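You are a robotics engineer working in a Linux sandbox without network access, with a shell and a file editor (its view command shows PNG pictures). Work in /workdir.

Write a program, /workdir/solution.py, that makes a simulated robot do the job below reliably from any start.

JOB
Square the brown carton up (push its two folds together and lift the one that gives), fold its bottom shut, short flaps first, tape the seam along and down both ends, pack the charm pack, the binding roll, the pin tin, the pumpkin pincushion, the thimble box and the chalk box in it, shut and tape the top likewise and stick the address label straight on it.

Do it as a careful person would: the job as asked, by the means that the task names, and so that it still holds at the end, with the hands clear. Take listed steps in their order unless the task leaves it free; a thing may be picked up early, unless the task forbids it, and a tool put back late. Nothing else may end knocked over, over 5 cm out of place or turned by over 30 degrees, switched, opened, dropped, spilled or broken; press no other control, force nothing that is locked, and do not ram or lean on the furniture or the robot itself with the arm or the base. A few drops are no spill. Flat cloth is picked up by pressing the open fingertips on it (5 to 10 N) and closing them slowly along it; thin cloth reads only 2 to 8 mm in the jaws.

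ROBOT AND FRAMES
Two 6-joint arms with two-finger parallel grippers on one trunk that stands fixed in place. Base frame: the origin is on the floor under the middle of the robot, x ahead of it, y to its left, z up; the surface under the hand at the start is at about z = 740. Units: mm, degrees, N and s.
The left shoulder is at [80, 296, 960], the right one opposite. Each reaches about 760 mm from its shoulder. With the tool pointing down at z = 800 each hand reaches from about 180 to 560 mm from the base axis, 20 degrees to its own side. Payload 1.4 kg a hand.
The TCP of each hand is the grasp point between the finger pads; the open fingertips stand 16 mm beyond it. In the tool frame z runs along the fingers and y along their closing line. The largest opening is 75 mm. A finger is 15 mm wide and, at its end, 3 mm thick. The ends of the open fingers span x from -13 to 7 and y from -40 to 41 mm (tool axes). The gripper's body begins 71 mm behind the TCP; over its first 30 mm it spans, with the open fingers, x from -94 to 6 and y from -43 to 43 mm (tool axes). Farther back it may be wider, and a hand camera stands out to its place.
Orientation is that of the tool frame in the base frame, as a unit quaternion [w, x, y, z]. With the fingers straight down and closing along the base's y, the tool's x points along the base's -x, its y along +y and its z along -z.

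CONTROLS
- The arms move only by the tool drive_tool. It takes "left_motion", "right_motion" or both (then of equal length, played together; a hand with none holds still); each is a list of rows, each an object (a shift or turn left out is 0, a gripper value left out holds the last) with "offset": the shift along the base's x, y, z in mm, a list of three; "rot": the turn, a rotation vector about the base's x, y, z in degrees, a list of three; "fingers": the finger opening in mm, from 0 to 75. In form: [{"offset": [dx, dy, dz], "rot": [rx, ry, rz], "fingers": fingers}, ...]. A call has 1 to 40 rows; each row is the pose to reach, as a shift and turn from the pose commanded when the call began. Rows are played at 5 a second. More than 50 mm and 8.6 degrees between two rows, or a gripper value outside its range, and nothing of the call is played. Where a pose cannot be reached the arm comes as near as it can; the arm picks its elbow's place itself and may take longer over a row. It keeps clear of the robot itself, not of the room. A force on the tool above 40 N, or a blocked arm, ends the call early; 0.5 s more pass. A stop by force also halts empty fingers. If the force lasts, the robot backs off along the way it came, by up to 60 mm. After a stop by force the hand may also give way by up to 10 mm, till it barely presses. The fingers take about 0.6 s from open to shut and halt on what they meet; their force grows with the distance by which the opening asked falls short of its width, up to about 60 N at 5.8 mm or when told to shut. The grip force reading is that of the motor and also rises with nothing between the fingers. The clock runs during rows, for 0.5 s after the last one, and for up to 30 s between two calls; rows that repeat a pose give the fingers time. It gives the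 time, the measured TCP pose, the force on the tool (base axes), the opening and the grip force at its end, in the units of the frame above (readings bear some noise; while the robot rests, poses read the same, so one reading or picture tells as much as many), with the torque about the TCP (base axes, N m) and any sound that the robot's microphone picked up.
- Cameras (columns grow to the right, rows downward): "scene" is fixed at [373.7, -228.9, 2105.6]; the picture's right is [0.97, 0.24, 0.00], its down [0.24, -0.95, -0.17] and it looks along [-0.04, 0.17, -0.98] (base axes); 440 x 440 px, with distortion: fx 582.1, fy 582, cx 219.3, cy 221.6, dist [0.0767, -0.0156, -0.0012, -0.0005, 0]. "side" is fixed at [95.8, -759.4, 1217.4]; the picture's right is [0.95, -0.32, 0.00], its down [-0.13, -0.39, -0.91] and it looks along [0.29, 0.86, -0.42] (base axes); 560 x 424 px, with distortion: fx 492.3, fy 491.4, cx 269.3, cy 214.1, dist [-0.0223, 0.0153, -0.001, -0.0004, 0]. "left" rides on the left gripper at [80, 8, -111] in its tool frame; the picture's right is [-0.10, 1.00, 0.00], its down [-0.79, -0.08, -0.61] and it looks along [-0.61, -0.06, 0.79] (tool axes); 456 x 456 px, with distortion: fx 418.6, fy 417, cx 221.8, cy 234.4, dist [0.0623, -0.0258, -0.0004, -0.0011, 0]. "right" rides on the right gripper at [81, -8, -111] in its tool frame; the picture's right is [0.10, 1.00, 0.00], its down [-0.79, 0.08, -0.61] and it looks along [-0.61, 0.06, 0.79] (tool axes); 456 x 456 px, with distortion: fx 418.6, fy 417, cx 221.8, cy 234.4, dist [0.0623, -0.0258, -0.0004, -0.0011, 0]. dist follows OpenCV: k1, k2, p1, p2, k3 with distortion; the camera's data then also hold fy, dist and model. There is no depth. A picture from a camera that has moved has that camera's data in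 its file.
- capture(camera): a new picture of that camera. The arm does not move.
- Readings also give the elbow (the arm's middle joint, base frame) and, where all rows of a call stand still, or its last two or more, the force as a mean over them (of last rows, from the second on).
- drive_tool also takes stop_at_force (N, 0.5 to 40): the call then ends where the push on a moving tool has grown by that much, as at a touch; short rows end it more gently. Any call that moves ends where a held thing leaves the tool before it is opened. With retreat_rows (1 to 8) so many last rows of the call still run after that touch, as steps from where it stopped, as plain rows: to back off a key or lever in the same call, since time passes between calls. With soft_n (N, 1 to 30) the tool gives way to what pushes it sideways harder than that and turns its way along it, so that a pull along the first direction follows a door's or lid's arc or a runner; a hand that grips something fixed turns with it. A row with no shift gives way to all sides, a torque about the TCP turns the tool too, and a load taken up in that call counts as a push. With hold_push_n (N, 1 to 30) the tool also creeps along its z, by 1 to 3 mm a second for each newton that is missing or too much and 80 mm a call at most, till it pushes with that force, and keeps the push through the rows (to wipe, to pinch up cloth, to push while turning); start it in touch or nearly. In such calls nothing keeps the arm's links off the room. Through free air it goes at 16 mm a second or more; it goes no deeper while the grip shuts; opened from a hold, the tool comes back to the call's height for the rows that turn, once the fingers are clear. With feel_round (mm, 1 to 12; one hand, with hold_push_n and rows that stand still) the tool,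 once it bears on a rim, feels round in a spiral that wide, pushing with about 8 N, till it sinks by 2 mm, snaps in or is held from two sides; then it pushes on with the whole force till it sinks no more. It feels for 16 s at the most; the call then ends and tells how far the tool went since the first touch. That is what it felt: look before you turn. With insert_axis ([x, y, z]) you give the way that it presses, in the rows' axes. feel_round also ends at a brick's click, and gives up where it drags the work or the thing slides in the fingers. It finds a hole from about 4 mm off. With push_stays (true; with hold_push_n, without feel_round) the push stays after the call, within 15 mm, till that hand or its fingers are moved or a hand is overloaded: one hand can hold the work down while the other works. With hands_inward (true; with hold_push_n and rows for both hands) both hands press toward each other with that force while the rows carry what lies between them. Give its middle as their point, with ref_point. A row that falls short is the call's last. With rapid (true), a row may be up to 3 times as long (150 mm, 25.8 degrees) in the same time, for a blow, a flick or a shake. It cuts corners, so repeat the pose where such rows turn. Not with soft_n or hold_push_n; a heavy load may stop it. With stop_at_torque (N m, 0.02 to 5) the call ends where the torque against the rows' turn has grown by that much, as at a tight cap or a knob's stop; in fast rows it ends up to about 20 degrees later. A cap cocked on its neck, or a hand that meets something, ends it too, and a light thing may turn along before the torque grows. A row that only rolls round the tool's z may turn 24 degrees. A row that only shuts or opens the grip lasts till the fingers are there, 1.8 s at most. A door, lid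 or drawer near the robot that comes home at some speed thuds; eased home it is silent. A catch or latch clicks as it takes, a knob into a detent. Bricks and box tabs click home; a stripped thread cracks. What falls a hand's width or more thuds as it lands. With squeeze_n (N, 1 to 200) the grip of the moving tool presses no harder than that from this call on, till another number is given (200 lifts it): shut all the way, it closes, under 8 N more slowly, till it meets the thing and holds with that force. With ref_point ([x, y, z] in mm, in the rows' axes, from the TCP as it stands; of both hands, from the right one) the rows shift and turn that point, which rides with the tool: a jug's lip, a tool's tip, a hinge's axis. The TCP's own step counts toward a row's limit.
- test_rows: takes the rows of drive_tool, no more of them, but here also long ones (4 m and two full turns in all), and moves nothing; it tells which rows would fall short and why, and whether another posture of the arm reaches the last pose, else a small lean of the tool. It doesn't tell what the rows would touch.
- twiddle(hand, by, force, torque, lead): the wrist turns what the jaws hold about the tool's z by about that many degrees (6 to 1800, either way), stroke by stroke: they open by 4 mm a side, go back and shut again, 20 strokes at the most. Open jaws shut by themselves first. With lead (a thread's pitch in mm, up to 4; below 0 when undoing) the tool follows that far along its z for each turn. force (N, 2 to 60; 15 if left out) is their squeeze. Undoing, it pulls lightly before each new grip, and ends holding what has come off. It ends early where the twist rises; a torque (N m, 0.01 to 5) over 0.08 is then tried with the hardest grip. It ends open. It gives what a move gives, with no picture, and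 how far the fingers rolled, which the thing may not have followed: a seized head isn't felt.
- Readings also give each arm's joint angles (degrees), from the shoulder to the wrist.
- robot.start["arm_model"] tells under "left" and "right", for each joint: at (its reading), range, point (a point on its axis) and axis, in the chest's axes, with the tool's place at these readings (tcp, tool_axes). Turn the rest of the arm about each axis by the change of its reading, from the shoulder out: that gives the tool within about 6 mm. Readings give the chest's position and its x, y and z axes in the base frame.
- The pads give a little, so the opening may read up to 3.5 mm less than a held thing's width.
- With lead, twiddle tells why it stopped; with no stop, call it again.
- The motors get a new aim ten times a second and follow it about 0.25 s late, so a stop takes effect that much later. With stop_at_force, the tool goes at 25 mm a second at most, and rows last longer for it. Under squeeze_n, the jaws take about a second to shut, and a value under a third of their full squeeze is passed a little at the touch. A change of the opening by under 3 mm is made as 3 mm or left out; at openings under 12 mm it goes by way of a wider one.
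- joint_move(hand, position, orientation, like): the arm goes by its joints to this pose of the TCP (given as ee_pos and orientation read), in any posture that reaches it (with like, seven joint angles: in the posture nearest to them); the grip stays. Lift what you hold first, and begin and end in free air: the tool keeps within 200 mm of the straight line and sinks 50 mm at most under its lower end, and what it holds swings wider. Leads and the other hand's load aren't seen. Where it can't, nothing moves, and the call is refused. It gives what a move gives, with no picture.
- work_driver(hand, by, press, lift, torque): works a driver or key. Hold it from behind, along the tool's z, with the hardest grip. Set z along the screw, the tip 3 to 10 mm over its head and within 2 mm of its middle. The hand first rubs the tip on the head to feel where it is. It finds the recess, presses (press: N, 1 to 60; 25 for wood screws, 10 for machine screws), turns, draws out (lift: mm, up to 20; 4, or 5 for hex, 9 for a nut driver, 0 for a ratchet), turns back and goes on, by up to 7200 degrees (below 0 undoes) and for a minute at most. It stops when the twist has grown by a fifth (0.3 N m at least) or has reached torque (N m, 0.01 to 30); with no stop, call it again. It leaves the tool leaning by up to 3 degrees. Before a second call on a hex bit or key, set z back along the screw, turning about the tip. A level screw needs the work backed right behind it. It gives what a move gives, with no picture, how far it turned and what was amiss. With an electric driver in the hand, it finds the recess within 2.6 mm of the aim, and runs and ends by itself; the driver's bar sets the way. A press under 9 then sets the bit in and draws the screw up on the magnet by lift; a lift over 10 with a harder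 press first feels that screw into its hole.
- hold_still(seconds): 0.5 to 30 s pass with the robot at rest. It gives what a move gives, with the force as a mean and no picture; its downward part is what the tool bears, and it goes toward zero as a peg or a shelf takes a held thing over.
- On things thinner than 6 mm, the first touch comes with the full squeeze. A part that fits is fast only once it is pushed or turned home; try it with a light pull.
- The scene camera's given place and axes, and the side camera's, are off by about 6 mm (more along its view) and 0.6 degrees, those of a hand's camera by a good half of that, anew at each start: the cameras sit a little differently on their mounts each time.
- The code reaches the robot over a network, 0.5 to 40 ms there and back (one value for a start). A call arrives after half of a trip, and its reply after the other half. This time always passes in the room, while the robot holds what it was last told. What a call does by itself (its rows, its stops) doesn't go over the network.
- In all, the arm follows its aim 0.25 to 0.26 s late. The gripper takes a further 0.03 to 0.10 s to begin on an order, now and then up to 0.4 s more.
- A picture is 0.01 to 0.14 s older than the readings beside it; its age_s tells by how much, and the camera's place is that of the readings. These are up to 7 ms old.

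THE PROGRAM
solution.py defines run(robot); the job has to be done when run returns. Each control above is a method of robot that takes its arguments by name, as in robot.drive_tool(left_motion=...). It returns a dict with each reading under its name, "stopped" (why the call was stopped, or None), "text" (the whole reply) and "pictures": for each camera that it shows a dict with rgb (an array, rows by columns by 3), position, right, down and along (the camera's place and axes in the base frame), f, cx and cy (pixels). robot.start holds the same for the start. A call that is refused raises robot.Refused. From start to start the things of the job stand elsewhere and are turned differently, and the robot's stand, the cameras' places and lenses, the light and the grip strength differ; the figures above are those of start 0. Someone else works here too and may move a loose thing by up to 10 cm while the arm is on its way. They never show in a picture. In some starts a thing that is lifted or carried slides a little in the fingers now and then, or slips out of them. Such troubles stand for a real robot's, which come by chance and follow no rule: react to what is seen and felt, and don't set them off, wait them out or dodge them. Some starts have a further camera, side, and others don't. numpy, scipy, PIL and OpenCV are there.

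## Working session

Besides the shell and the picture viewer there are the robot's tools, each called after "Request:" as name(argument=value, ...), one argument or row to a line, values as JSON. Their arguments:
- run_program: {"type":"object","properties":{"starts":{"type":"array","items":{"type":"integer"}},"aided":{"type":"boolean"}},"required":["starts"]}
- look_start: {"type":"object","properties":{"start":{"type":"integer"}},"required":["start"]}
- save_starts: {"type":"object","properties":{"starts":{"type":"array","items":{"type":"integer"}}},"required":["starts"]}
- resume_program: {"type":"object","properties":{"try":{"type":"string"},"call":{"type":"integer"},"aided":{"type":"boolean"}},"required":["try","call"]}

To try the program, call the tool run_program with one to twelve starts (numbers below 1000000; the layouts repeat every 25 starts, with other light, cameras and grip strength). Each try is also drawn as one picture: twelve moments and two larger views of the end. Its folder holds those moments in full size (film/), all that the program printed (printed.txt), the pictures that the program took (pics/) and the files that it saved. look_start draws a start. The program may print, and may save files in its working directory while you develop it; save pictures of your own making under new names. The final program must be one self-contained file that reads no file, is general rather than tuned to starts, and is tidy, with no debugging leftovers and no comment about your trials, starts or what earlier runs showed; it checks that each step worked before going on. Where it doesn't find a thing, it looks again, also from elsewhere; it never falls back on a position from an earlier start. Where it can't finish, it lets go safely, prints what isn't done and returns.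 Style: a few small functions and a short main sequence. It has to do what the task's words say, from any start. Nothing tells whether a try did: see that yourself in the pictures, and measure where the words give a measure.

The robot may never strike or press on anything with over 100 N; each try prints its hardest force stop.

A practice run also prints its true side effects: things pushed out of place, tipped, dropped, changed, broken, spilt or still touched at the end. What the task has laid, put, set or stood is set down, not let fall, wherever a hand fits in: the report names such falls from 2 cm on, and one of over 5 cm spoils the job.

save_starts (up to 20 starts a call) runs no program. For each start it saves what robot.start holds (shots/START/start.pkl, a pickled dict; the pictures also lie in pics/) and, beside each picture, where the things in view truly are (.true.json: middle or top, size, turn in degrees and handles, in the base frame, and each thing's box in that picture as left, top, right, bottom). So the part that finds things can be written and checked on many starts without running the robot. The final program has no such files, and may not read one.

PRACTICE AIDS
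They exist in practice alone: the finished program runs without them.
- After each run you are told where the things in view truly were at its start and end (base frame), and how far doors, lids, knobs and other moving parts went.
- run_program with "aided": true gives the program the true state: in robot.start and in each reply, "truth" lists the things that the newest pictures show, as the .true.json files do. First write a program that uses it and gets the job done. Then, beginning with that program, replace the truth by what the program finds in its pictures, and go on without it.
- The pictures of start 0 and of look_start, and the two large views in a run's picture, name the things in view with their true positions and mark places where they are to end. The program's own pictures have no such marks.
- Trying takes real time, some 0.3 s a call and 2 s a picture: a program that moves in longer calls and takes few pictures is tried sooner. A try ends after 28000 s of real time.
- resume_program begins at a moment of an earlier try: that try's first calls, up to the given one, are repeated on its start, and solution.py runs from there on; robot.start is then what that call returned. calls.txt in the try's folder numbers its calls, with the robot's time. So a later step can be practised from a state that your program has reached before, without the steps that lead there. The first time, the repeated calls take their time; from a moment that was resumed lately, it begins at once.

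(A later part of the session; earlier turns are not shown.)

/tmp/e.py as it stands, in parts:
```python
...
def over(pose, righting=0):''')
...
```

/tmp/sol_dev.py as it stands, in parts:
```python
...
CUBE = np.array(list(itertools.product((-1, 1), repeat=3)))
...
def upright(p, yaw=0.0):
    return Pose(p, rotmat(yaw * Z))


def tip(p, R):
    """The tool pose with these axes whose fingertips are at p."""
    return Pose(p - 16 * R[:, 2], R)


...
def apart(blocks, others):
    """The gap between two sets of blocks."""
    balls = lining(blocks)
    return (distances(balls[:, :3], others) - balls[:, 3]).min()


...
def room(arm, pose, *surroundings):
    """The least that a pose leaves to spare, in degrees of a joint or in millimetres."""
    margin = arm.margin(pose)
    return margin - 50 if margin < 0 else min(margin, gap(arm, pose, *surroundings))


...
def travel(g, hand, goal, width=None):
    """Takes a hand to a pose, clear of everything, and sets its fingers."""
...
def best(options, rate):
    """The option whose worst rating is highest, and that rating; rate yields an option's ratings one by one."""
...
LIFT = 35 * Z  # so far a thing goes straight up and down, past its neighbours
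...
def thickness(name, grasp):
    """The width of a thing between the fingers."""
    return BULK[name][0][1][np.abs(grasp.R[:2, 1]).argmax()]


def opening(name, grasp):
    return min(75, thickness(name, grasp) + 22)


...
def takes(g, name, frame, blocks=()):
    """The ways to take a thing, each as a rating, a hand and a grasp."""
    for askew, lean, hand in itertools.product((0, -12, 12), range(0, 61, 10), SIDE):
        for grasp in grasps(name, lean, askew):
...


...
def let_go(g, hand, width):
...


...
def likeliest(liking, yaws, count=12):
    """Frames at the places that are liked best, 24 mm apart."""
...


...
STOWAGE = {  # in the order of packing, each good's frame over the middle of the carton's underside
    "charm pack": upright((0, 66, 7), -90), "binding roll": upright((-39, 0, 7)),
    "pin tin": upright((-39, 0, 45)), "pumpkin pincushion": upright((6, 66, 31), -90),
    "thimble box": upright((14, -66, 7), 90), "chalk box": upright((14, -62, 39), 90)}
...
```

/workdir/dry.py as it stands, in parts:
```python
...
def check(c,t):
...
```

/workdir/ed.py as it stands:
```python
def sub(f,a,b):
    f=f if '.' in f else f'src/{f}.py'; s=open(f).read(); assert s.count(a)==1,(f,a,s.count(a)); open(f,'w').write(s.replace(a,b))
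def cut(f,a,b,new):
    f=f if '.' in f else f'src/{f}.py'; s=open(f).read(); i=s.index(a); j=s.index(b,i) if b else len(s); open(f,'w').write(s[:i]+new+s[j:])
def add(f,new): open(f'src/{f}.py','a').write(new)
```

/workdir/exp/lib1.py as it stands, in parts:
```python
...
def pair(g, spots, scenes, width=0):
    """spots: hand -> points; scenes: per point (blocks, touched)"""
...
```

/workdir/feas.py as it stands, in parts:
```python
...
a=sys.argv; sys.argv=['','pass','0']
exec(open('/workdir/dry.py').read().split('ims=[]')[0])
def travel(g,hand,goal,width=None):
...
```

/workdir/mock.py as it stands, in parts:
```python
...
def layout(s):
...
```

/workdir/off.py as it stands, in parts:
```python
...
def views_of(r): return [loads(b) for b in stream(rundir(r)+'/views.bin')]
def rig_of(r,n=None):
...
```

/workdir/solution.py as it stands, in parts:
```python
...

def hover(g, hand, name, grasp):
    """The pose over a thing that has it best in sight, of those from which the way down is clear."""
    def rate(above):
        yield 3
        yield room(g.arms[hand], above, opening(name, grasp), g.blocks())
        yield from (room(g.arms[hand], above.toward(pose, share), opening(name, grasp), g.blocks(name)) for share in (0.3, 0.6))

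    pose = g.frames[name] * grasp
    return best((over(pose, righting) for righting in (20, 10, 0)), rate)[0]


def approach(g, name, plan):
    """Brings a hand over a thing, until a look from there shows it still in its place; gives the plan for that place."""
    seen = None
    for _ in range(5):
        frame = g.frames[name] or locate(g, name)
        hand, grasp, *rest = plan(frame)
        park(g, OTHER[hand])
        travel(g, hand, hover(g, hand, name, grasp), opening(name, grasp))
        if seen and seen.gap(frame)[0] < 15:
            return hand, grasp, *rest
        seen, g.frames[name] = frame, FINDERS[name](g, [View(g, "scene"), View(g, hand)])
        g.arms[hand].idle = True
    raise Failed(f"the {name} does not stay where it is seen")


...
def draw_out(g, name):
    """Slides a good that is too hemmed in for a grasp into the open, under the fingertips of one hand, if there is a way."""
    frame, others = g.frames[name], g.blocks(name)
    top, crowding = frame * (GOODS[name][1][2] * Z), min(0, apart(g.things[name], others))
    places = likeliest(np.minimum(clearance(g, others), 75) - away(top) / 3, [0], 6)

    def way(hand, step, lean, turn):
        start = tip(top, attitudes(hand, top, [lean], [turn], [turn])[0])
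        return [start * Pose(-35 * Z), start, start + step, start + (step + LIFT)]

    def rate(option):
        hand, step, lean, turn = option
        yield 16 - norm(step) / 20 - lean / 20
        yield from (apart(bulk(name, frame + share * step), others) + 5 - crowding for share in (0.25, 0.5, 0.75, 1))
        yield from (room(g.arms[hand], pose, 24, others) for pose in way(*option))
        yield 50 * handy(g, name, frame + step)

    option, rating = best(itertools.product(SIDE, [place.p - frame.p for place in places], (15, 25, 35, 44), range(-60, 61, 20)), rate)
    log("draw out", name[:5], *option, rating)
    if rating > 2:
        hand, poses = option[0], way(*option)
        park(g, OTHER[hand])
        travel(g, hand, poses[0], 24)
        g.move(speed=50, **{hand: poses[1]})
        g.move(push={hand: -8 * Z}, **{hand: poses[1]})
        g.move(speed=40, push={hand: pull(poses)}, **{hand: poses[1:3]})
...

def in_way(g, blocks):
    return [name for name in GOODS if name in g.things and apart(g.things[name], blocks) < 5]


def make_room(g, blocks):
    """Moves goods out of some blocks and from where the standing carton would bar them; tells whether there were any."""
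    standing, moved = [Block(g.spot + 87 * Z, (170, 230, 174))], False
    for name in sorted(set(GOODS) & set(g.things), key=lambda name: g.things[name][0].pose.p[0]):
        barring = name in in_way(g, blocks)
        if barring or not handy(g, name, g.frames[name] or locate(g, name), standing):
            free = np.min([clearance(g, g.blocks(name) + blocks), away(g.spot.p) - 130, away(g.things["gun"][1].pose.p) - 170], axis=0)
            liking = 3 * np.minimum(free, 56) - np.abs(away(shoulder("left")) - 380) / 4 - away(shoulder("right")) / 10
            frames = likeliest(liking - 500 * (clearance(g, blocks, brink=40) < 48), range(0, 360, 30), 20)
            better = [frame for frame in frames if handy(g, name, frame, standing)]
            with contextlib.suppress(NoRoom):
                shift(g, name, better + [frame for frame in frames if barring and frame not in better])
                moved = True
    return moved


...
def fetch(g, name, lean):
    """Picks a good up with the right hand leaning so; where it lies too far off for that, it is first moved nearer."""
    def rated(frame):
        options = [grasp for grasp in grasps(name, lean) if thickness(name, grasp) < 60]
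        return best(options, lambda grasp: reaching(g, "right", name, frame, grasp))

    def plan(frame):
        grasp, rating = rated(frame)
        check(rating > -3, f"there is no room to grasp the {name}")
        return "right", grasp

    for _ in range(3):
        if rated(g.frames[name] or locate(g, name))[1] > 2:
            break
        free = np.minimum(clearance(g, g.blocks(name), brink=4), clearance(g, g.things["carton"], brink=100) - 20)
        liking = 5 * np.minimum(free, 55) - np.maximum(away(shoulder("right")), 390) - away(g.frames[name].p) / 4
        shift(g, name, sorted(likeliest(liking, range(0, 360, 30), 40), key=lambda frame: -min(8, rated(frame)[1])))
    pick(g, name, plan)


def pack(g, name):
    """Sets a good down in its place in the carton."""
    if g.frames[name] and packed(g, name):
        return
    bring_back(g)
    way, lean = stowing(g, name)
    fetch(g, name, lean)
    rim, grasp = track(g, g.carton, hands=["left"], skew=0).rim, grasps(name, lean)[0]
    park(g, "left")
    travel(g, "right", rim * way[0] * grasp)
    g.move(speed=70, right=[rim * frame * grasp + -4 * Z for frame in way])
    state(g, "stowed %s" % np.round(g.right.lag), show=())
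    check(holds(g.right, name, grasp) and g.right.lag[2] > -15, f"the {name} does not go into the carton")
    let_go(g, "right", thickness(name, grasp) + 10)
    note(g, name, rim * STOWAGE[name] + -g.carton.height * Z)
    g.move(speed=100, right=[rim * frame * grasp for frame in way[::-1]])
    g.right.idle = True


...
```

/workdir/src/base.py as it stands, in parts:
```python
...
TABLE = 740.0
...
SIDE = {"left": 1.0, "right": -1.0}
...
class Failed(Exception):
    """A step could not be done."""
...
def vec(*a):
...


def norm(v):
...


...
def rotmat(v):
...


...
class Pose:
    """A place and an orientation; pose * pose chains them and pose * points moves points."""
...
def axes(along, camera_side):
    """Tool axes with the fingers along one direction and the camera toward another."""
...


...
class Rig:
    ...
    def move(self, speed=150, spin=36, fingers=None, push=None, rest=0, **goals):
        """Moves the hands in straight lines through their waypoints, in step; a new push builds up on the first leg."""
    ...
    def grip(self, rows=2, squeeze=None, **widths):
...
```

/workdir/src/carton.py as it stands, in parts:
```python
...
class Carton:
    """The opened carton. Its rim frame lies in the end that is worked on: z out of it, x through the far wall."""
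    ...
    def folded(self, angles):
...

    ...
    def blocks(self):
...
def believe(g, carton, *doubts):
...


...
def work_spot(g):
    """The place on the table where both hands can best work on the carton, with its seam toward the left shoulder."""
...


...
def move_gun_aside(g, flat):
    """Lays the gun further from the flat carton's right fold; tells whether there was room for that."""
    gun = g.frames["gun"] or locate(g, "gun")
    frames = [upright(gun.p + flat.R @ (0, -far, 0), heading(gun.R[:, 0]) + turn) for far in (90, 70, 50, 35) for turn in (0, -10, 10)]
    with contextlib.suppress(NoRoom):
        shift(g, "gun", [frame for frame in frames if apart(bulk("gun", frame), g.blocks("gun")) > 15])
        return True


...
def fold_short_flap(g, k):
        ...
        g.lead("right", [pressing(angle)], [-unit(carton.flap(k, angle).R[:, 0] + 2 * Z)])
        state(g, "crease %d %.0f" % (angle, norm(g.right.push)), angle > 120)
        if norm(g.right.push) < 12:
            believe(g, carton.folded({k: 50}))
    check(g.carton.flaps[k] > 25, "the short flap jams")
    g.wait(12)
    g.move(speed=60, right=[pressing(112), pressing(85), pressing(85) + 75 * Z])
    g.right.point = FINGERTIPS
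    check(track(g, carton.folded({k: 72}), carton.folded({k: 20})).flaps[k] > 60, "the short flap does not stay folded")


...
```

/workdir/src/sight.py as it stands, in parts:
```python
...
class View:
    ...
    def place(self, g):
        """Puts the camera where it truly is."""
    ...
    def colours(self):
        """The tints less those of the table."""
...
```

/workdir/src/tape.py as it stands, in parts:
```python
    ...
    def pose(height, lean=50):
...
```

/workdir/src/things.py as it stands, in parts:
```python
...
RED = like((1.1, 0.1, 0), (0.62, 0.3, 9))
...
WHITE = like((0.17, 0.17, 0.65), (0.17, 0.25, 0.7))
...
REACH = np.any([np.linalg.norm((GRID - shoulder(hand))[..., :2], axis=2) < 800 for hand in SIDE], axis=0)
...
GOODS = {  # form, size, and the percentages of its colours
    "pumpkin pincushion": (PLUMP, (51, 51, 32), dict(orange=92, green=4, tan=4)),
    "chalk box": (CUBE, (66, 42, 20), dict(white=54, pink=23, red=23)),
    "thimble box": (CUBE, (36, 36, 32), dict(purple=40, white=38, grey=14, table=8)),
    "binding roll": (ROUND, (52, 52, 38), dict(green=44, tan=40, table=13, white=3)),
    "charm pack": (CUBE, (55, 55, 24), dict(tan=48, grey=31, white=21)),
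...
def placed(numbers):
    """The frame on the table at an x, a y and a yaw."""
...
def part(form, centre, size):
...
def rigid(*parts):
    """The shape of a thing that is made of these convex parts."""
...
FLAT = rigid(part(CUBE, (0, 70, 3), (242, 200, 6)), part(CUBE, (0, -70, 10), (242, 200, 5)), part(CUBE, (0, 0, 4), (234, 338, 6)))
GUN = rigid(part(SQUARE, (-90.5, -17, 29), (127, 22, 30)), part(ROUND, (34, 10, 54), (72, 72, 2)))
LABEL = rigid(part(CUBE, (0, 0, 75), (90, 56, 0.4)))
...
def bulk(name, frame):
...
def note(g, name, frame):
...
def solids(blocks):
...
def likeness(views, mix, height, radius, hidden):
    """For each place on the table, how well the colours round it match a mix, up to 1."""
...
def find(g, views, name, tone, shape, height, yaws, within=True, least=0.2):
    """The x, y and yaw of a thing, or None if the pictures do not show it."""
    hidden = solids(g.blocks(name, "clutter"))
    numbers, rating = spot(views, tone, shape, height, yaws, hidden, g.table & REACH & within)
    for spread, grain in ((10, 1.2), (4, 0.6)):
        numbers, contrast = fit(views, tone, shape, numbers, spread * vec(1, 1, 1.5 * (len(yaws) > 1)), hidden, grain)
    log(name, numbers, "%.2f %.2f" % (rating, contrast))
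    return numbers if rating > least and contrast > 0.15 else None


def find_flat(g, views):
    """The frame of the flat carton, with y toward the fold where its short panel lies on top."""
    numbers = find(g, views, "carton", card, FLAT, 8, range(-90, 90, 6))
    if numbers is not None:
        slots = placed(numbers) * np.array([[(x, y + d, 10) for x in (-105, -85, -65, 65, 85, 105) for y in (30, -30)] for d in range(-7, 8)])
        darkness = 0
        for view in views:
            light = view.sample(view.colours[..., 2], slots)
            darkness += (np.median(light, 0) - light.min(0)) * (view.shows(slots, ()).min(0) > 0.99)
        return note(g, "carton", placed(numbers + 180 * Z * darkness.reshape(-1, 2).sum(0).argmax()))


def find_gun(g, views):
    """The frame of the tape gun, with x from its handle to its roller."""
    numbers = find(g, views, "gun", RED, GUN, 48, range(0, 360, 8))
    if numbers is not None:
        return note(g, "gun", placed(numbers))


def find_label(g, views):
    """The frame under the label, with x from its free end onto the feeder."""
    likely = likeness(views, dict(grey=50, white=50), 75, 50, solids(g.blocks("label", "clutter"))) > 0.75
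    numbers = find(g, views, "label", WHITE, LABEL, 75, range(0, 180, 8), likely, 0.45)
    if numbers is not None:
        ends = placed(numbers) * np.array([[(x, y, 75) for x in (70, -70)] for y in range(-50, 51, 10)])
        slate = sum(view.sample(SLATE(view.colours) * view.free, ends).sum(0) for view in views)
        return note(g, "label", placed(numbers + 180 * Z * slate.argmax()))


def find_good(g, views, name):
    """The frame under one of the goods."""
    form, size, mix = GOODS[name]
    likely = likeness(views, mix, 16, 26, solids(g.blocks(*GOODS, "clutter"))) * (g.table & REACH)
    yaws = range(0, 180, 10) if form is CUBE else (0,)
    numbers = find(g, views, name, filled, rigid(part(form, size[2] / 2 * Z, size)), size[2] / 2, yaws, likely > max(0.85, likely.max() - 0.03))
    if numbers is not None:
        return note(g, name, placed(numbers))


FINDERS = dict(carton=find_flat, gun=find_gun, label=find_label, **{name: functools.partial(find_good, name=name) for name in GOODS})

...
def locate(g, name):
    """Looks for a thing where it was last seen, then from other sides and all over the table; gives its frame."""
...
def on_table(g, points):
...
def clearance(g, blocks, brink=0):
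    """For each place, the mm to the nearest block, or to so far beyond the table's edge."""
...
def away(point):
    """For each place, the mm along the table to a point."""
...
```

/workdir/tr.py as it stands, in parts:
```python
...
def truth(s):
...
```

View /workdir/v/a.png

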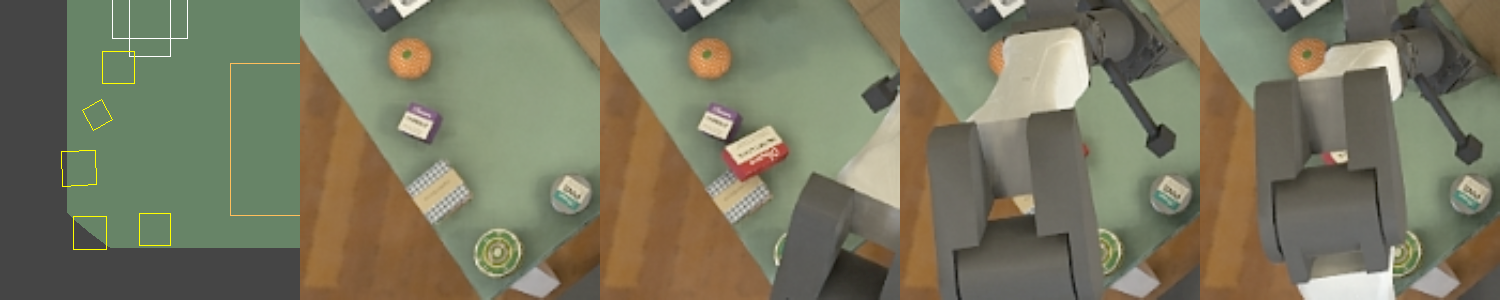

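```bash
cd /workdir; python3 - <<'E'
from ed import *
sub('things','''    """The x, y and yaw of a thing, or None if the pictures do not show it."""''','''    """The x, y and yaw of a thing, and its contrast there; that is 0 if the pictures do not show it."""''')
sub('things','''    return numbers if rating > least and contrast > 0.15 else None''','''    return numbers, contrast * (rating > least and contrast > 0.15)''')
sub('things','''    numbers = find(g, views, "carton", card, FLAT, 8, range(-90, 90, 6))
    if numbers is not None:''','''    numbers, contrast = find(g, views, "carton", card, FLAT, 8, range(-90, 90, 6))
    if contrast:''')
sub('things','''    numbers = find(g, views, "gun", RED, GUN, 48, range(0, 360, 8))
    if numbers is not None:''','''    numbers, contrast = find(g, views, "gun", RED, GUN, 48, range(0, 360, 8))
    if contrast:''')
sub('things','''    numbers = find(g, views, "label", WHITE, LABEL, 75, range(0, 180, 8), likely, 0.45)
    if numbers is not None:''','''    numbers, contrast = find(g, views, "label", WHITE, LABEL, 75, range(0, 180, 8), likely, 0.45)
    if contrast > 0.25:''')
cut('things','def find_good','FINDERS =','''def find_lying(g, views, name, tipping, within, least):
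    """The contrast and the frame of a good that is tipped by a rotation vector; a tipped one is taken to face the robot."""
    form, size, _ = GOODS[name]
    middle, R = size[2] / 2 * Z, rotmat(tipping)
    height = abs(R[2] @ size) / 2
    rest = Pose(height * Z - R @ middle, R)
    yaws = range(0, 180, 10) if form is CUBE or tipping.any() else (0,)
    numbers, contrast = find(g, views, name, filled, rigid(rest * part(form, middle, size)), height, yaws, within, least)
    frames = [placed(numbers + turn * Z) * rest for turn in (0, 180)]
    return contrast * (1 - norm(tipping) / 600), min(frames, key=lambda frame: round(frame.R[:2, 2] @ frame.p[:2]))


def find_good(g, views, name):
    """The frame under one of the goods. One that has been handled may have fallen on another side, of other colours."""
    _, size, mix = GOODS[name]
    likely = likeness(views, mix, 16, 26, solids(g.blocks(*GOODS, "clutter"))) * (g.table & REACH)
    finds = [find_lying(g, views, name, 0 * Z, likely > max(0.85, likely.max() - 0.03), 0.2)]
    if name in g.homes and finds[0][0] < 0.4:
        tippings = [0 * Z] + [90 * axis for axis, height in ((X, size[1]), (Y, size[0])) if height > 1.2 * size[2]]
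        finds += [find_lying(g, views, name, tipping, clearance(g, g.blocks(name)) > 10, 0.3) for tipping in tippings]
    contrast, frame = max(finds, key=lambda pair: pair[0])
    if contrast:
        return note(g, name, frame)


''')
sub('carton','''carton.folded({k: 20})).flaps[k] > 60''','''carton.folded({k: 10}), trust=0.07).flaps[k] > 60''')
sub('goods','''def in_way(g, blocks):''','''def clear_places(g, name, liking, count):
    """Frames for a good at the places that are liked best, clear of the other things."""
    others = g.blocks(name)
    frames = likeliest(liking - 500 * (clearance(g, others, brink=40) < 42), range(0, 360, 30), count)
    return [frame for frame in frames if apart(bulk(name, frame), others) > 12]


def in_way(g, blocks):''')
sub('goods','frames = likeliest(liking - 500 * (clearance(g, blocks, brink=40) < 48), range(0, 360, 30), 20)','frames = clear_places(g, name, liking - 500 * (clearance(g, blocks, brink=40) < 48), 20)')
sub('goods','sorted(likeliest(liking, range(0, 360, 30), 40), key','sorted(clear_places(g, name, liking, 40), key')
sub('goods','''    top, crowding = frame * (GOODS[name][1][2] * Z), min(0, apart(g.things[name], others))
''','''    middle, crowding = g.things[name][0].pose.p, min(0, apart(g.things[name], others))
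    top = middle + (middle[2] - TABLE) * Z
''')
sub('goods','[place.p - frame.p for place in places]','[(place.p - top) * (X + Y) for place in places]')
E
grep -h "^label \[" runs/{098,099,103,104,105}_*/log.txt | awk '{print $NF}' | sort -n | head -8 | tr '\n' ' '
cat > /tmp/e6.py <<'E'
exec(open('/workdir/mock.py').read())
import multiprocessing
def log(*a): OUT.append('%s %s'%(np.round(a[1]).astype(int),a[2]))
def one(a):
    global OUT
    r,name,n0=a; V=[v for v in views_of(r) if v.n>n0]; o=[]
    i=next(i for i,v in enumerate(V) if v.name!='scene'and V[i+1].name=='scene' and name in ' '.join(v.truth))
    for k in (2,5):
        OUT=[]; W=V[i:i+k]; g=rig_of(r,W[-1].n); t0=time.time(); f=find_good(g,W,name); t=[v.truth[name] for v in W if name in v.truth]
        o.append('%s %s | %s -> %s  true %s %.1fs'%(r,name[:5],'; '.join(OUT),f and (np.round(f*(GOODS[name][1][2]/2*Z)),np.round(f.R[:,2],1)),t and (t[0]['centre'],t[0]['tilt']),time.time()-t0))
    return '\n'.join(o)
for r in [('105_195','pin tin',491),('105_204','chalk box',450),('098_149','pumpkin pincushion',0)][:2]: print(one(r))
g=rig_of('105_202',560); V=[v for v in views_of('105_202') if 535<v.n<580]
for k in (2,5,8):
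    OUT=[]; f=find_good(rig_of('105_202',560),V[:k],'charm pack'); print([v.name[0] for v in V[:k]],OUT,f and (f.p,f.R[:,2]))
E
python3 /tmp/e6.py | sed 's/  */ /g; s/array//g'
```

```text
0.18 0.19 0.23 0.23 0.27 0.28 0.31 0.34 105_195 pin t | [667 244 0] -0.01 0.01; [330 -32 0] 0.38 0.10; [321 -43 63] 0.61 0.34; [321 -43 153] 0.61 0.34 -> (([321., -43., 765.]), ([-0.9, 0.5, 0. ])) true ([329.0, -45.0, 765.0], 87) 1.0s
105_195 pin t | [687 247 0] 0.00 0.01; [327 -48 0] 0.32 0.10; [ 416 -819 108] 0.54 0.25; [ 416 -819 18] 0.54 0.25 -> (([ 416., -819., 765.]), ([-1. , -0.3, 0. ])) true ([329.0, -45.0, 765.0], 87) 1.8s
105_204 chalk | [388 157 2] 0.39 0.44 -> (([388., 157., 750.]), ([0., 0., 1.])) true ([375.0, 178.0, 767.0], 34) 0.4s
105_204 chalk | [357 202 2] -0.00 0.52; [357 202 2] 0.54 0.53; [356 206 18] 0.63 0.20; [346 202 86] 0.61 0.20 -> (([357., 202., 750.]), ([0., 0., 1.])) true ([375.0, 178.0, 767.0], 34) 2.1s
['r', 's'] ['[ 100 -900 0] -1.00 0.00', '[453 -40 32] 0.66 0.33', '[451 -37 90] 0.51 0.11', '[451 -37 0] 0.51 0.11'] (([453.2, -40.1, 740. ]), ([0., 0., 1.]))
['r', 's', 'l', 'r', 's'] ['[ 100 -900 0] -1.00 0.00', '[453 -40 31] 0.73 0.37', '[442 -33 49] 0.59 0.16', '[442 -33 -41] 0.59 0.16'] (([453.3, -39.6, 740. ]), ([0., 0., 1.]))
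['r', 's', 'l', 'r', 's', 'l', 'r', 's'] ['[ 100 -900 0] -1.00 0.00', '[453 -40 32] 0.76 0.34', '[444 -34 61] 0.60 0.15', '[444 -34 -29] 0.60 0.15'] (([453. , -39.8, 740. ]), ([0., 0., 1.]))
```

```bash
cd /workdir; python3 - <<'E'
from ed import *
sub('things','''        finds += [find_lying(g, views, name, tipping, clearance(g, g.blocks(name)) > 10, 0.3) for tipping in tippings]
''','''        near = (clearance(g, g.blocks(name)) > 10) & (away(g.things[name][0].pose.p) < 250)
        finds += [find_lying(g, views, name, tipping, near, 0.3) for tipping in tippings[:2 + (form is CUBE)]]
''')
sub('things','''    _, size, mix = GOODS[name]''','''    form, size, mix = GOODS[name]''')
E
for R in runs/{098,099,103,104,105}_*; do grep -h "^label \[" $R/log.txt | awk -v r=${R:5} '{s=s" "$(NF-1)"/"$NF; if($NF<0.33)b=1} END{if(b)print r,s}'; done; python3 /tmp/e6.py | sed 's/  */ /g; s/array//g' | head -2; grep -n "def put" -A12 src/goods.py
```

```text
098_start158  0.72/0.31 0.82/0.60 0.71/0.77
098_start163  0.73/0.23 0.84/0.56 0.75/0.65
098_start164  0.75/0.28 0.86/0.76 0.66/0.84
099_start177  0.58/0.18 0.84/0.65 0.77/0.72
103_start186  0.69/0.23 0.85/0.80 0.71/0.76
104_start195  0.65/0.27 0.56/0.19
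105_195 pin t | [667 244 0] -0.01 0.01; [330 -32 0] 0.38 0.10; [321 -43 63] 0.61 0.34 -> (([321., -43., 765.]), ([-0.9, 0.5, 0. ])) true ([329.0, -45.0, 765.0], 87) 0.7s
105_195 pin t | [687 247 0] 0.00 0.01; [327 -48 0] 0.32 0.10; [320 -44 60] 0.53 0.26 -> (([320., -44., 765.]), ([-0.9, 0.5, 0. ])) true ([329.0, -45.0, 765.0], 87) 1.4s
117:def put(g, hand, frame):
118-    """Sets what a hand carries down on the table."""
119-    name, grasp = g.arms[hand].carried
120-    travel(g, hand, over(frame * grasp))
121-    check(holds(g.arms[hand], name, grasp), f"the {name} has slipped out of the fingers")
122-    g.move(speed=70, **{hand: [frame * grasp + LIFT, frame * grasp]})
123-    let_go(g, hand, opening(name, grasp))
124-    note(g, name, frame)
125-    g.move(**{hand: over(frame * grasp)})
126-    g.arms[hand].idle = True
127-
128-
129-def handy(g, name, frame, blocks=()):Traceback (most recent call last):
  File "/tmp/e6.py", line 12, in <module>
    for r in [('105_195','pin tin',491),('105_204','chalk box',450),('098_149','pumpkin pincushion',0)][:2]: print(one(r))
                                                                                                                   ~~~^^^
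  File "/tmp/e6.py", line 9, in one
    OUT=[]; W=V[i:i+k]; g=rig_of(r,W[-1].n); t0=time.time(); f=find_good(g,W,name); t=[v.truth[name] for v in W if name in v.truth]
                                                               ~~~~~~~~~^^^^^^^^^^
  File "<string>", line 985, in find_good
KeyError: 'chalk box'
```

```bash
cd /workdir; python3 - <<'E'
from ed import *
sub('things','    if contrast > 0.25:','    if contrast:')
sub('goods','''    let_go(g, hand, opening(name, grasp))
    note(g, name, frame)
''','''    note(g, name, frame)
    let_go(g, hand, opening(name, grasp))
''')
sub('goods','''    let_go(g, "right", thickness(name, grasp) + 10)
    note(g, name, rim * STOWAGE[name] + -g.carton.height * Z)
''','''    note(g, name, rim * STOWAGE[name] + -g.carton.height * Z)
    let_go(g, "right", thickness(name, grasp) + 10)
''')
E
cat > /tmp/e7.py <<'E'
exec(open('/workdir/mock.py').read())
import multiprocessing
def one(s):
    g,F,m=layout(s); g.frames=F; r=np.random.default_rng(s); o=[]; g.spot=work_spot(g); believe(g,Carton(g.spot+106*Z,foot=90))
    for name,ax in (('pin tin',X),('chalk box',X),('chalk box',Y),('binding roll',X),('charm pack',X)):
        size=GOODS[name][1]; R=rotmat(90*ax); rest=Pose(abs(R[2]@size)/2*Z-R@(size[2]/2*Z),R)
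        for _ in range(300):
            n=vec(r.uniform(250,600),r.uniform(-100,250),r.uniform(0,180)); fs=[placed(n+t*Z)*rest for t in (0,180)]
            if apart(bulk(name,placed(n)),g.blocks(name))>15 and on_table(g,placed(n)*(CUBE*25.)): break
        fs.sort(key=lambda frame: round(frame.R[:2, 2] @ frame.p[:2])); v=[]
        for f in fs:
            T=list(takes(g,name,f)); dest=[upright(vec(340,40,740),y) for y in range(0,360,30)]; B=g.things; 
            def rate(o):
                yield o[1][0]; yield from (room(g.arms[o[1][1]],p,70,[]) for p in (o[0]*o[1][2],over(o[0]*o[1][2])))
            b=best(itertools.product(dest,T),rate); v.append(round(b[1]) if b[0] else -99)
        o.append((name[:5]+'XY'[int(ax[1])],*v))
    return o
R=sum(multiprocessing.Pool(2).map(one,range(16)),[])
for k in sorted({r[0] for r in R}): print(k,[r[1:] for r in R if r[0]==k])
E
time python3 /tmp/e7.py | sed 's/, /,/g'
```

```text
bindiX [(5,-20),(2,-12),(5,5),(-9,8),(1,3),(-43,0),(2,-99),(2,3),(-1,-14),(0,-99),(5,5),(4,-13),(2,5),(-2,7),(-13,-31),(2,-5)]
chalkX [(-25,-13),(-12,-99),(0,-31),(-12,-99),(-24,-19),(-8,-21),(-11,-36),(-12,1),(-4,-15),(-12,-12),(-12,-99),(-12,-12),(-33,-13),(-19,-19),(-35,-13),(-12,-16)]
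chalkY [(-7,-51),(1,-37),(-7,-10),(-7,-32),(4,8),(-43,-13),(-13,-2),(-13,4),(6,-33),(-37,-9),(-7,-99),(-12,-4),(4,-14),(8,-13),(0,-99),(0,1)]
charmX [(4,-35),(-17,4),(-5,-6),(-6,-5),(3,-59),(-6,-5),(-6,-21),(-43,-9),(4,-9),(-1,-34),(2,-62),(-24,-14),(-24,4),(5,2),(-4,-13),(-9,-26)]
pin tX [(-10,2),(2,-99),(7,-15),(2,-4),(-33,5),(-3,-99),(2,-12),(2,-11),(-1,-6),(-12,7),(-24,-33),(-2,-2),(-1,-13),(-1,-16),(2,-40),(2,-23)]
real	0m21.732s
user	0m40.510s
sys	0m0.130s
```

```bash
cd /workdir; python3 - <<'E'
from ed import *
sub('things','''tipped by a rotation vector; a tipped one is taken to face the robot."""''','''tipped by a rotation vector."""''')
sub('things','''    frames = [placed(numbers + turn * Z) * rest for turn in (0, 180)]
    return contrast * (1 - norm(tipping) / 600), min(frames, key=lambda frame: round(frame.R[:2, 2] @ frame.p[:2]))
''','''    return contrast * (1 - norm(tipping) / 600), placed(numbers) * rest
''')
sub('goods','''    middle, crowding = g.things[name][0].pose.p, min(0, apart(g.things[name], others))
    top = middle + (middle[2] - TABLE) * Z
''','''    top, crowding = frame * (GOODS[name][1][2] * Z), min(0, apart(g.things[name], others))
''')
sub('goods','[(place.p - top) * (X + Y) for place in places]','[place.p - frame.p for place in places]')
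sub('goods','''def hover(g, hand''','''def lay_flat(g, name):
    """Turns a good that stands on its edge so far over that it settles on a face."""
    thick, others = GOODS[name][1][2], g.blocks(name)
    middle = g.things[name][0].pose
    half = middle.p[2] - TABLE

    def way(side, camera, lean):
        edge = Pose(middle * (side * thick / 2 * Z) - half * Z, axes(Z, side * middle.R[:, 2]))
        grasp = tip(vec(-thick / 2, 0, 2 * half - 15), rotmat(lean * X) @ axes(-Z, camera * Y))
        poses = [edge * Pose(R=rotmat(angle * Y)) * grasp for angle in (0, 25, 50)]
        return [poses[0] * Pose(-45 * Z), *poses, poses[-1] * Pose(-45 * Z)], edge * Pose(half * X)

    def rate(option):
        poses, landing = way(*option[1:])
        yield 20 - abs(option[-1]) / 5
        yield apart(bulk(name, landing), others) + 10
        yield from (room(g.arms[option[0]], pose, thick + 30, others) for pose in poses)

    (hand, *choice), rating = best(itertools.product(SIDE, (1, -1), (1, -1), range(-45, 46, 15)), rate)
    log("lay flat", hand, *choice, rating)
    check(rating > -6, f"there is no room to lay the {name} flat")
    poses, landing = way(*choice)
    travel(g, hand, poses[0], thick + 30)
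    g.move(speed=60, **{hand: poses[1]})
    g.grip(rows=5, squeeze=10, **{hand: 0})
    g.move(speed=40, spin=25, **{hand: poses[2:4]})
    note(g, name, landing)
    g.grip(**{hand: thick + 30})
    g.move(speed=60, **{hand: [poses[4], poses[4] + LIFT]})
    g.frames[name], g.arms[hand].idle = None, True


def whereabouts(g, name):
    """The frame of a thing on the table; a good that has fallen on its edge is first laid flat."""
    for _ in range(4):
        frame = g.frames[name] or locate(g, name)
        if frame.R[2, 2] > 0.9:
            return frame
        lay_flat(g, name)
    raise Failed(f"the {name} does not lie flat")


def hover(g, hand''')
import re
for f in ('goods','tape','carton'):
    s=open(f'src/{f}.py').read()
    s=s.replace('g.frames["gun"] or locate(g, "gun")','whereabouts(g, "gun")')
    head,sep,tail=s.partition('def hover(')
    if sep: s=head+sep+tail.replace('g.frames[name] or locate(g, name)','whereabouts(g, name)')
    open(f'src/{f}.py','w').write(s)
E
grep -n "whereabouts\|or locate" src/*.py | cut -c1-150
cat > /tmp/e7.py <<'E'
src=open('/workdir/dry.py').read(); exec(src[:src.index('def one(s)')])
def one(s):
    global OUT
    o=[]; r=np.random.default_rng(s)
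    for name,ax in (('pin tin',X),('chalk box',X),('chalk box',Y),('binding roll',X),('charm pack',X)):
        OUT=[]; g,F,m=layout(s); g.frames=F; g.spot=work_spot(g); believe(g,Carton(g.spot+106*Z,foot=90))
        size=GOODS[name][1]; R=rotmat(90*ax); rest=Pose(abs(R[2]@size)/2*Z-R@(size[2]/2*Z),R)
        for _ in range(300):
            n=vec(r.uniform(250,600),r.uniform(-100,250),r.uniform(0,180))
            if apart(bulk(name,placed(n)),g.blocks(name))>15 and on_table(g,placed(n)*(CUBE*25.)): break
        note(g,name,placed(n)*rest)
        try: lay_flat(g,name); e=''
        except Failed as x: e='!'+str(x)[:10]
        o.append((name[:5]+'XY'[int(ax[1])],'%.0f%s'%(OUT[0][0],e)))
    return o
R=sum(multiprocessing.Pool(2).map(one,range(16)),[])
for k in sorted({r[0] for r in R}): print(k,*[r[1] for r in R if r[0]==k])
E
time python3 /tmp/e7.py; exp/go 'steps(g,14,15)' @105_195:491
```

```text
src/carton.py:238:    gun = whereabouts(g, "gun")
src/goods.py:91:def whereabouts(g, name):
src/goods.py:94:        frame = g.frames[name] or locate(g, name)
src/goods.py:116:        frame = whereabouts(g, name)
src/goods.py:221:    if name in GOODS and not handy(g, name, whereabouts(g, name)):
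src/goods.py:248:        if barring or not handy(g, name, whereabouts(g, name), standing):
src/goods.py:303:        if rated(whereabouts(g, name))[1] > 2:
src/tape.py:28:        gun = whereabouts(g, "gun")
bindiX 10 -8!there is n 16 17 17 -6 -10!there is n -19!there is n -7!there is n -2 11 -12!there is n 9 20 -29!there is n 10
chalkX -3 12 9 -21!there is n -22!there is n 1 -15!there is n 10 -7!there is n 7 20 -1 -20!there is n -14!there is n -27!there is n 5
chalkY 11 -15!there is n 7 -14!there is n 17 -10!there is n -1 11 19 4 4 7 11 11 -3 14
charmX 11 0 20 5 20 -15!there is n -7!there is n -6!there is n 14 9 -1 -13!there is n 6 3 -10!there is n -11!there is n
pin tX 20 -19!there is n 11 1 2 6 9 -1 11 14 -14!there is n -4 5 3 0 -7!there is n
runs/105_start195
real	0m7.034s
user	0m13.362s
sys	0m0.161s
```

Request:
resume_program(
  try="105_start195",
  call=491,
  aided=true,
)

```text
start 195: the program ran to its end; ended at 1212 s after 73 calls; force stops 0; side effects: none; picture: runs/106_start195/film.png
truly, at the start (base frame, mm): brown carton middle [398.0, -75.0, 742.0], turned -90.0 degrees; charm pack middle [275.0, 146.0, 752.0], turned 34.0 degrees; brown carton inside top [353.0, -75.0, 813.0], turned -90.0 degrees; binding roll middle [262.0, 243.0, 759.0], turned 66.0 degrees; pin tin middle [462.0, 104.0, 750.0], turned -123.0 degrees; pumpkin pincushion middle [428.0, 255.0, 756.0], turned 57.0 degrees; thimble box middle [598.0, 255.0, 756.0], turned -144.0 degrees; chalk box middle [512.0, 217.0, 750.0], turned 5.0 degrees; address label middle [581.0, 155.0, 815.0], turned -90.0 degrees; brown carton left bottom flap middle [316.0, -45.0, 748.0], turned to 0.0 degrees (shut 90.0, open 0.0); brown carton front bottom flap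 middle [312.0, -75.0, 742.0], turned to 0.0 degrees (shut 90.0, open 0.0); brown carton left wall middle [398.0, -45.0, 748.0], turned to 2.0 degrees (shut 90.0, open 0.0); brown carton back bottom flap middle [312.0, -215.0, 751.0], turned to 0.0 degrees (shut 90.0, open 0.0); brown carton back wall middle [398.0, -215.0, 751.0], turned to 178.0 degrees (shut 90.0, open 0.0); brown carton left top flap middle [480.0, -45.0, 748.0], turned to 0.0 degrees (shut 90.0, open 0.0); brown carton front top flap middle [484.0, -75.0, 742.0], turned to 0.0 degrees (shut 90.0, open 0.0)
truly, at the end (base frame, mm): brown carton middle [505.0, -157.0, 792.0], turned -58.0 degrees; charm pack middle [406.0, -139.0, 760.0], turned -148.0 degrees; brown carton inside top [444.0, -196.0, 748.0], turned -58.0 degrees; binding roll middle [409.0, -216.0, 763.0], turned 139.0 degrees; pin tin middle [412.0, -216.0, 792.0], turned -152.0 degrees; pumpkin pincushion middle [411.0, -137.0, 788.0], turned 40.0 degrees; thimble box middle [598.0, 255.0, 756.0], turned -144.0 degrees; chalk box middle [512.0, 217.0, 750.0], turned 5.0 degrees; address label middle [581.0, 155.0, 815.0], turned -90.0 degrees; brown carton left top flap middle [389.0, -110.0, 875.0], turned to 0.5 degrees (shut 90.0, open 0.0); brown carton front top flap middle [504.0, -157.0, 879.0], turned to 0.4 degrees (shut 90.0, open 0.0); brown carton back top flap middle [383.0, -234.0, 879.0], turned to -0.1 degrees (shut 90.0, open 0.0); brown carton left wall middle [389.0, -110.0, 792.0], turned to 89.9 degrees (shut 90.0, open 0.0); brown carton right top flap middle [499.0, -282.0, 875.0], turned to 0.0 degrees (shut 90.0, open 0.0); brown carton back wall middle [383.0, -234.0, 792.0], turned to 90.1 degrees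 (shut 90.0, open 0.0); brown carton left bottom flap middle [408.0, -140.0, 746.0], turned to 89.9 degrees (shut 90.0, open 0.0)
truly, parts that move: brown carton left bottom flap turns from 90 (shut) to 0 (open) degrees: 0 at the start, -0.9 to 131.2 on the way, 89.9 at the end; brown carton front bottom flap turns from 90 (shut) to 0 (open) degrees: 0 at the start, -2.2 to 90.4 on the way, 90.2 at the end; brown carton left wall turns from 90 (shut) to 0 (open) degrees: 2 at the start, 2 to 135 on the way, 89.9 at the end; brown carton back bottom flap turns from 90 (shut) to 0 (open) degrees: 0 at the start, -0.1 to 90.2 on the way, 90.1 at the end; brown carton back wall turns from 90 (shut) to 0 (open) degrees: 178 at the start, 45 to 178 on the way, 90.1 at the end; brown carton left top flap turns from 90 (shut) to 0 (open) degrees: 0 at the start, 0 to 0.6 on the way, 0.5 at the end; brown carton front top flap turns from 90 (shut) to 0 (open) degrees: 0 at the start, -0.5 to 2.4 on the way, 0.4 at the end; brown carton back top flap turns from 90 (shut) to 0 (open) degrees: 0 at the start, -0.1 to 2.1 on the way, -0.1 at the end
```

```bash
cd /workdir; ./lg | cut -c1-130 | head -40; exp/go 'steps(g,12,13)' @105_202:535
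```

```text
== runs/106_start195/
STEP 491 pack pin tin
stow pin t 0 0 0 3 0 6.6
pin tin [583.2 276.8 0 ] 0.03 0.00
pin tin [331.8 -29.3 0 ] 0.34 0.09
pin tin [321.3 -41.7 51.1] 0.57 0.34
lay flat left -1 -1 45 11.0
pin tin [658.5 243.5 0 ] 0.00 0.01
pin tin [289.2 -30.7 0 ] 0.71 0.38
pin tin [290.1 -38 22.2] 0.62 0.35
pin tin [545.4 190.1 0 ] 0.10 0.07
pin tin [291.8 -31 0 ] 0.75 0.73
pin tin [288.8 -36.7 135.4] 0.59 0.30
#516 took pin tin carton[505 -157 792] y-58 t90 BB=90 BW=90 LB=89 LW=89
#522 track [432 -194 793] yaw 32 err [-11.7 1.5 1 ] 0.4 skew 0 flaps [0 0 0 0] ['0.48'] 
#525 stowed [-1 2 -2] 
STEP 528 pack pumpkin pincushion
stow pumpk 6 -6 0 3 0 4.4
shift pumpk l [292 12] 12.0
pumpkin pincushion [418.4 255.4 0 ] 0.75 0.75
shift pumpk l [292 12] 12.0
#537 took pumpkin pincushion carton[505 -157 792] y-58 t90
pumpkin pincushion [297.8 10.6 0 ] 0.71 0.52
#552 took pumpkin pincushion FB=90
#558 track [432 -194 793] yaw 33 err [-12.2 1.3 1 ] 0.6 skew 0 flaps [0 0 0 0] ['0.49'] 
#561 stowed [-3 0 -3] 
END 564
runs/105_start202
```

Request:
resume_program(
  try="105_start202",
  call=535,
  aided=true,
)

```text
start 202: the program ran to its end; ended at 1231 s after 45 calls; force stops 0; side effects: none; picture: runs/107_start202/film.png
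truly, at the start (base frame, mm): brown carton middle [498.0, -199.0, 742.0], turned -112.0 degrees; charm pack middle [481.0, -40.0, 752.0], turned -3.0 degrees; brown carton inside top [457.0, -182.0, 813.0], turned -112.0 degrees; binding roll middle [403.0, 49.0, 759.0], turned 14.0 degrees; pin tin middle [510.0, 64.0, 750.0], turned 35.0 degrees; pumpkin pincushion middle [529.0, 160.0, 756.0], turned -86.0 degrees; thimble box middle [636.0, -56.0, 756.0], turned -116.0 degrees; chalk box middle [632.0, 58.0, 750.0], turned -110.0 degrees; address label middle [722.0, 67.0, 815.0], turned -95.0 degrees; brown carton back bottom flap middle [366.0, -296.0, 751.0], turned to 0.0 degrees (shut 90.0, open 0.0); brown carton front bottom flap middle [418.0, -166.0, 742.0], turned to 0.0 degrees (shut 90.0, open 0.0); brown carton left bottom flap middle [433.0, -140.0, 748.0], turned to 0.0 degrees (shut 90.0, open 0.0); brown carton right bottom flap middle [358.0, -326.0, 744.0], turned to -0.0 degrees (shut 90.0, open 0.0); brown carton back wall middle [446.0, -328.0, 751.0], turned to 178.0 degrees (shut 90.0, open 0.0); brown carton left wall middle [510.0, -171.0, 748.0], turned to 2.0 degrees (shut 90.0, open 0.0); brown carton right wall middle [435.0, -357.0, 744.0], turned to 2.0 degrees (shut 90.0, open 0.0)
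truly, at the end (base frame, mm): brown carton middle [507.0, -159.0, 792.0], turned -56.0 degrees; charm pack middle [410.0, -144.0, 760.0], turned -145.0 degrees; brown carton inside top [448.0, -199.0, 748.0], turned -56.0 degrees; binding roll middle [416.0, -225.0, 763.0], turned 113.0 degrees; pin tin middle [510.0, 64.0, 750.0], turned 35.0 degrees; pumpkin pincushion middle [529.0, 160.0, 756.0], turned -86.0 degrees; thimble box middle [636.0, -56.0, 756.0], turned -116.0 degrees; chalk box middle [615.0, 83.0, 750.0], turned -149.0 degrees; address label middle [722.0, 67.0, 815.0], turned -95.0 degrees; brown carton back top flap middle [389.0, -240.0, 879.0], turned to -0.1 degrees (shut 90.0, open 0.0); brown carton left top flap middle [391.0, -116.0, 875.0], turned to 1.2 degrees (shut 90.0, open 0.0); brown carton right top flap middle [506.0, -283.0, 875.0], turned to 0.0 degrees (shut 90.0, open 0.0); brown carton front top flap middle [507.0, -159.0, 879.0], turned to 0.3 degrees (shut 90.0, open 0.0); brown carton back wall middle [389.0, -240.0, 792.0], turned to 90.2 degrees (shut 90.0, open 0.0); brown carton left wall middle [391.0, -116.0, 792.0], turned to 89.8 degrees (shut 90.0, open 0.0); brown carton right wall middle [506.0, -284.0, 792.0], turned to 89.8 degrees (shut 90.0, open 0.0)
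truly, parts that move: brown carton back bottom flap turns from 90 (shut) to 0 (open) degrees: 0 at the start, -0.9 to 90.3 on the way, 90.3 at the end; brown carton front bottom flap turns from 90 (shut) to 0 (open) degrees: 0 at the start, -1.5 to 90.4 on the way, 90.2 at the end; brown carton left bottom flap turns from 90 (shut) to 0 (open) degrees: 0 at the start, -0.2 to 132.7 on the way, 89.9 at the end; brown carton right bottom flap turns from 90 (shut) to 0 (open) degrees: -0 at the start, -0 to 134.9 on the way, 89.9 at the end; brown carton back wall turns from 90 (shut) to 0 (open) degrees: 178 at the start, 45 to 178 on the way, 90.2 at the end; brown carton left wall turns from 90 (shut) to 0 (open) degrees: 2 at the start, 2 to 103.8 on the way, 89.8 at the end; brown carton right wall turns from 90 (shut) to 0 (open) degrees: 2 at the start, 2 to 135 on the way, 89.8 at the end; brown carton right top flap turns from 90 (shut) to 0 (open) degrees: -0 at the start, -0 to -0 on the way, 0 at the end
```

```bash
cd /workdir; ./lg | cut -c1-130 | head -40
```

```text
== runs/107_start202/
STEP 535 pack charm pack
stow charm 18 0 0 -2 0 0.8
charm pack [100.1 -900.1 -0.1] -1.00 0.00
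charm pack [452.8 -40.3 34.1] 0.66 0.30
charm pack [451.5 -36.8 91.2] 0.51 0.10
charm pack [451.5 -36.8 1.2] 0.51 0.10
charm pack [100.1 -900.1 -0.1] -1.00 0.00
charm pack [456.7 -37.8 31 ] 0.67 0.44
charm pack [462.6 -46.3 192.5] 0.50 0.16
charm pack [462.6 -46.3 102.5] 0.50 0.16
#548 took charm pack 
#554 track [437 -197 793] yaw 35 err [-11.7 2.2 1 ] -0.2 skew -0 flaps [0 0 0 0] ['0.57'] carton[508 -158 792] y-55 t90 BW=90 LB=8
#557 stowed [-2 -0 -3] 
STEP 560 pack binding roll
stow bindi 10 -9 0 0 15 2.9
binding roll [392.3 48.8 0 ] 0.59 0.50
#568 took binding roll carton[508 -158 792] y-55 t90 BB=90 FB=90
#574 track [437 -197 793] yaw 35 err [-11.5 1.9 1 ] -0.3 skew -0 flaps [0 0 0 0] ['0.57'] 
#577 stowed [-0 1 -1] 
END 580
```

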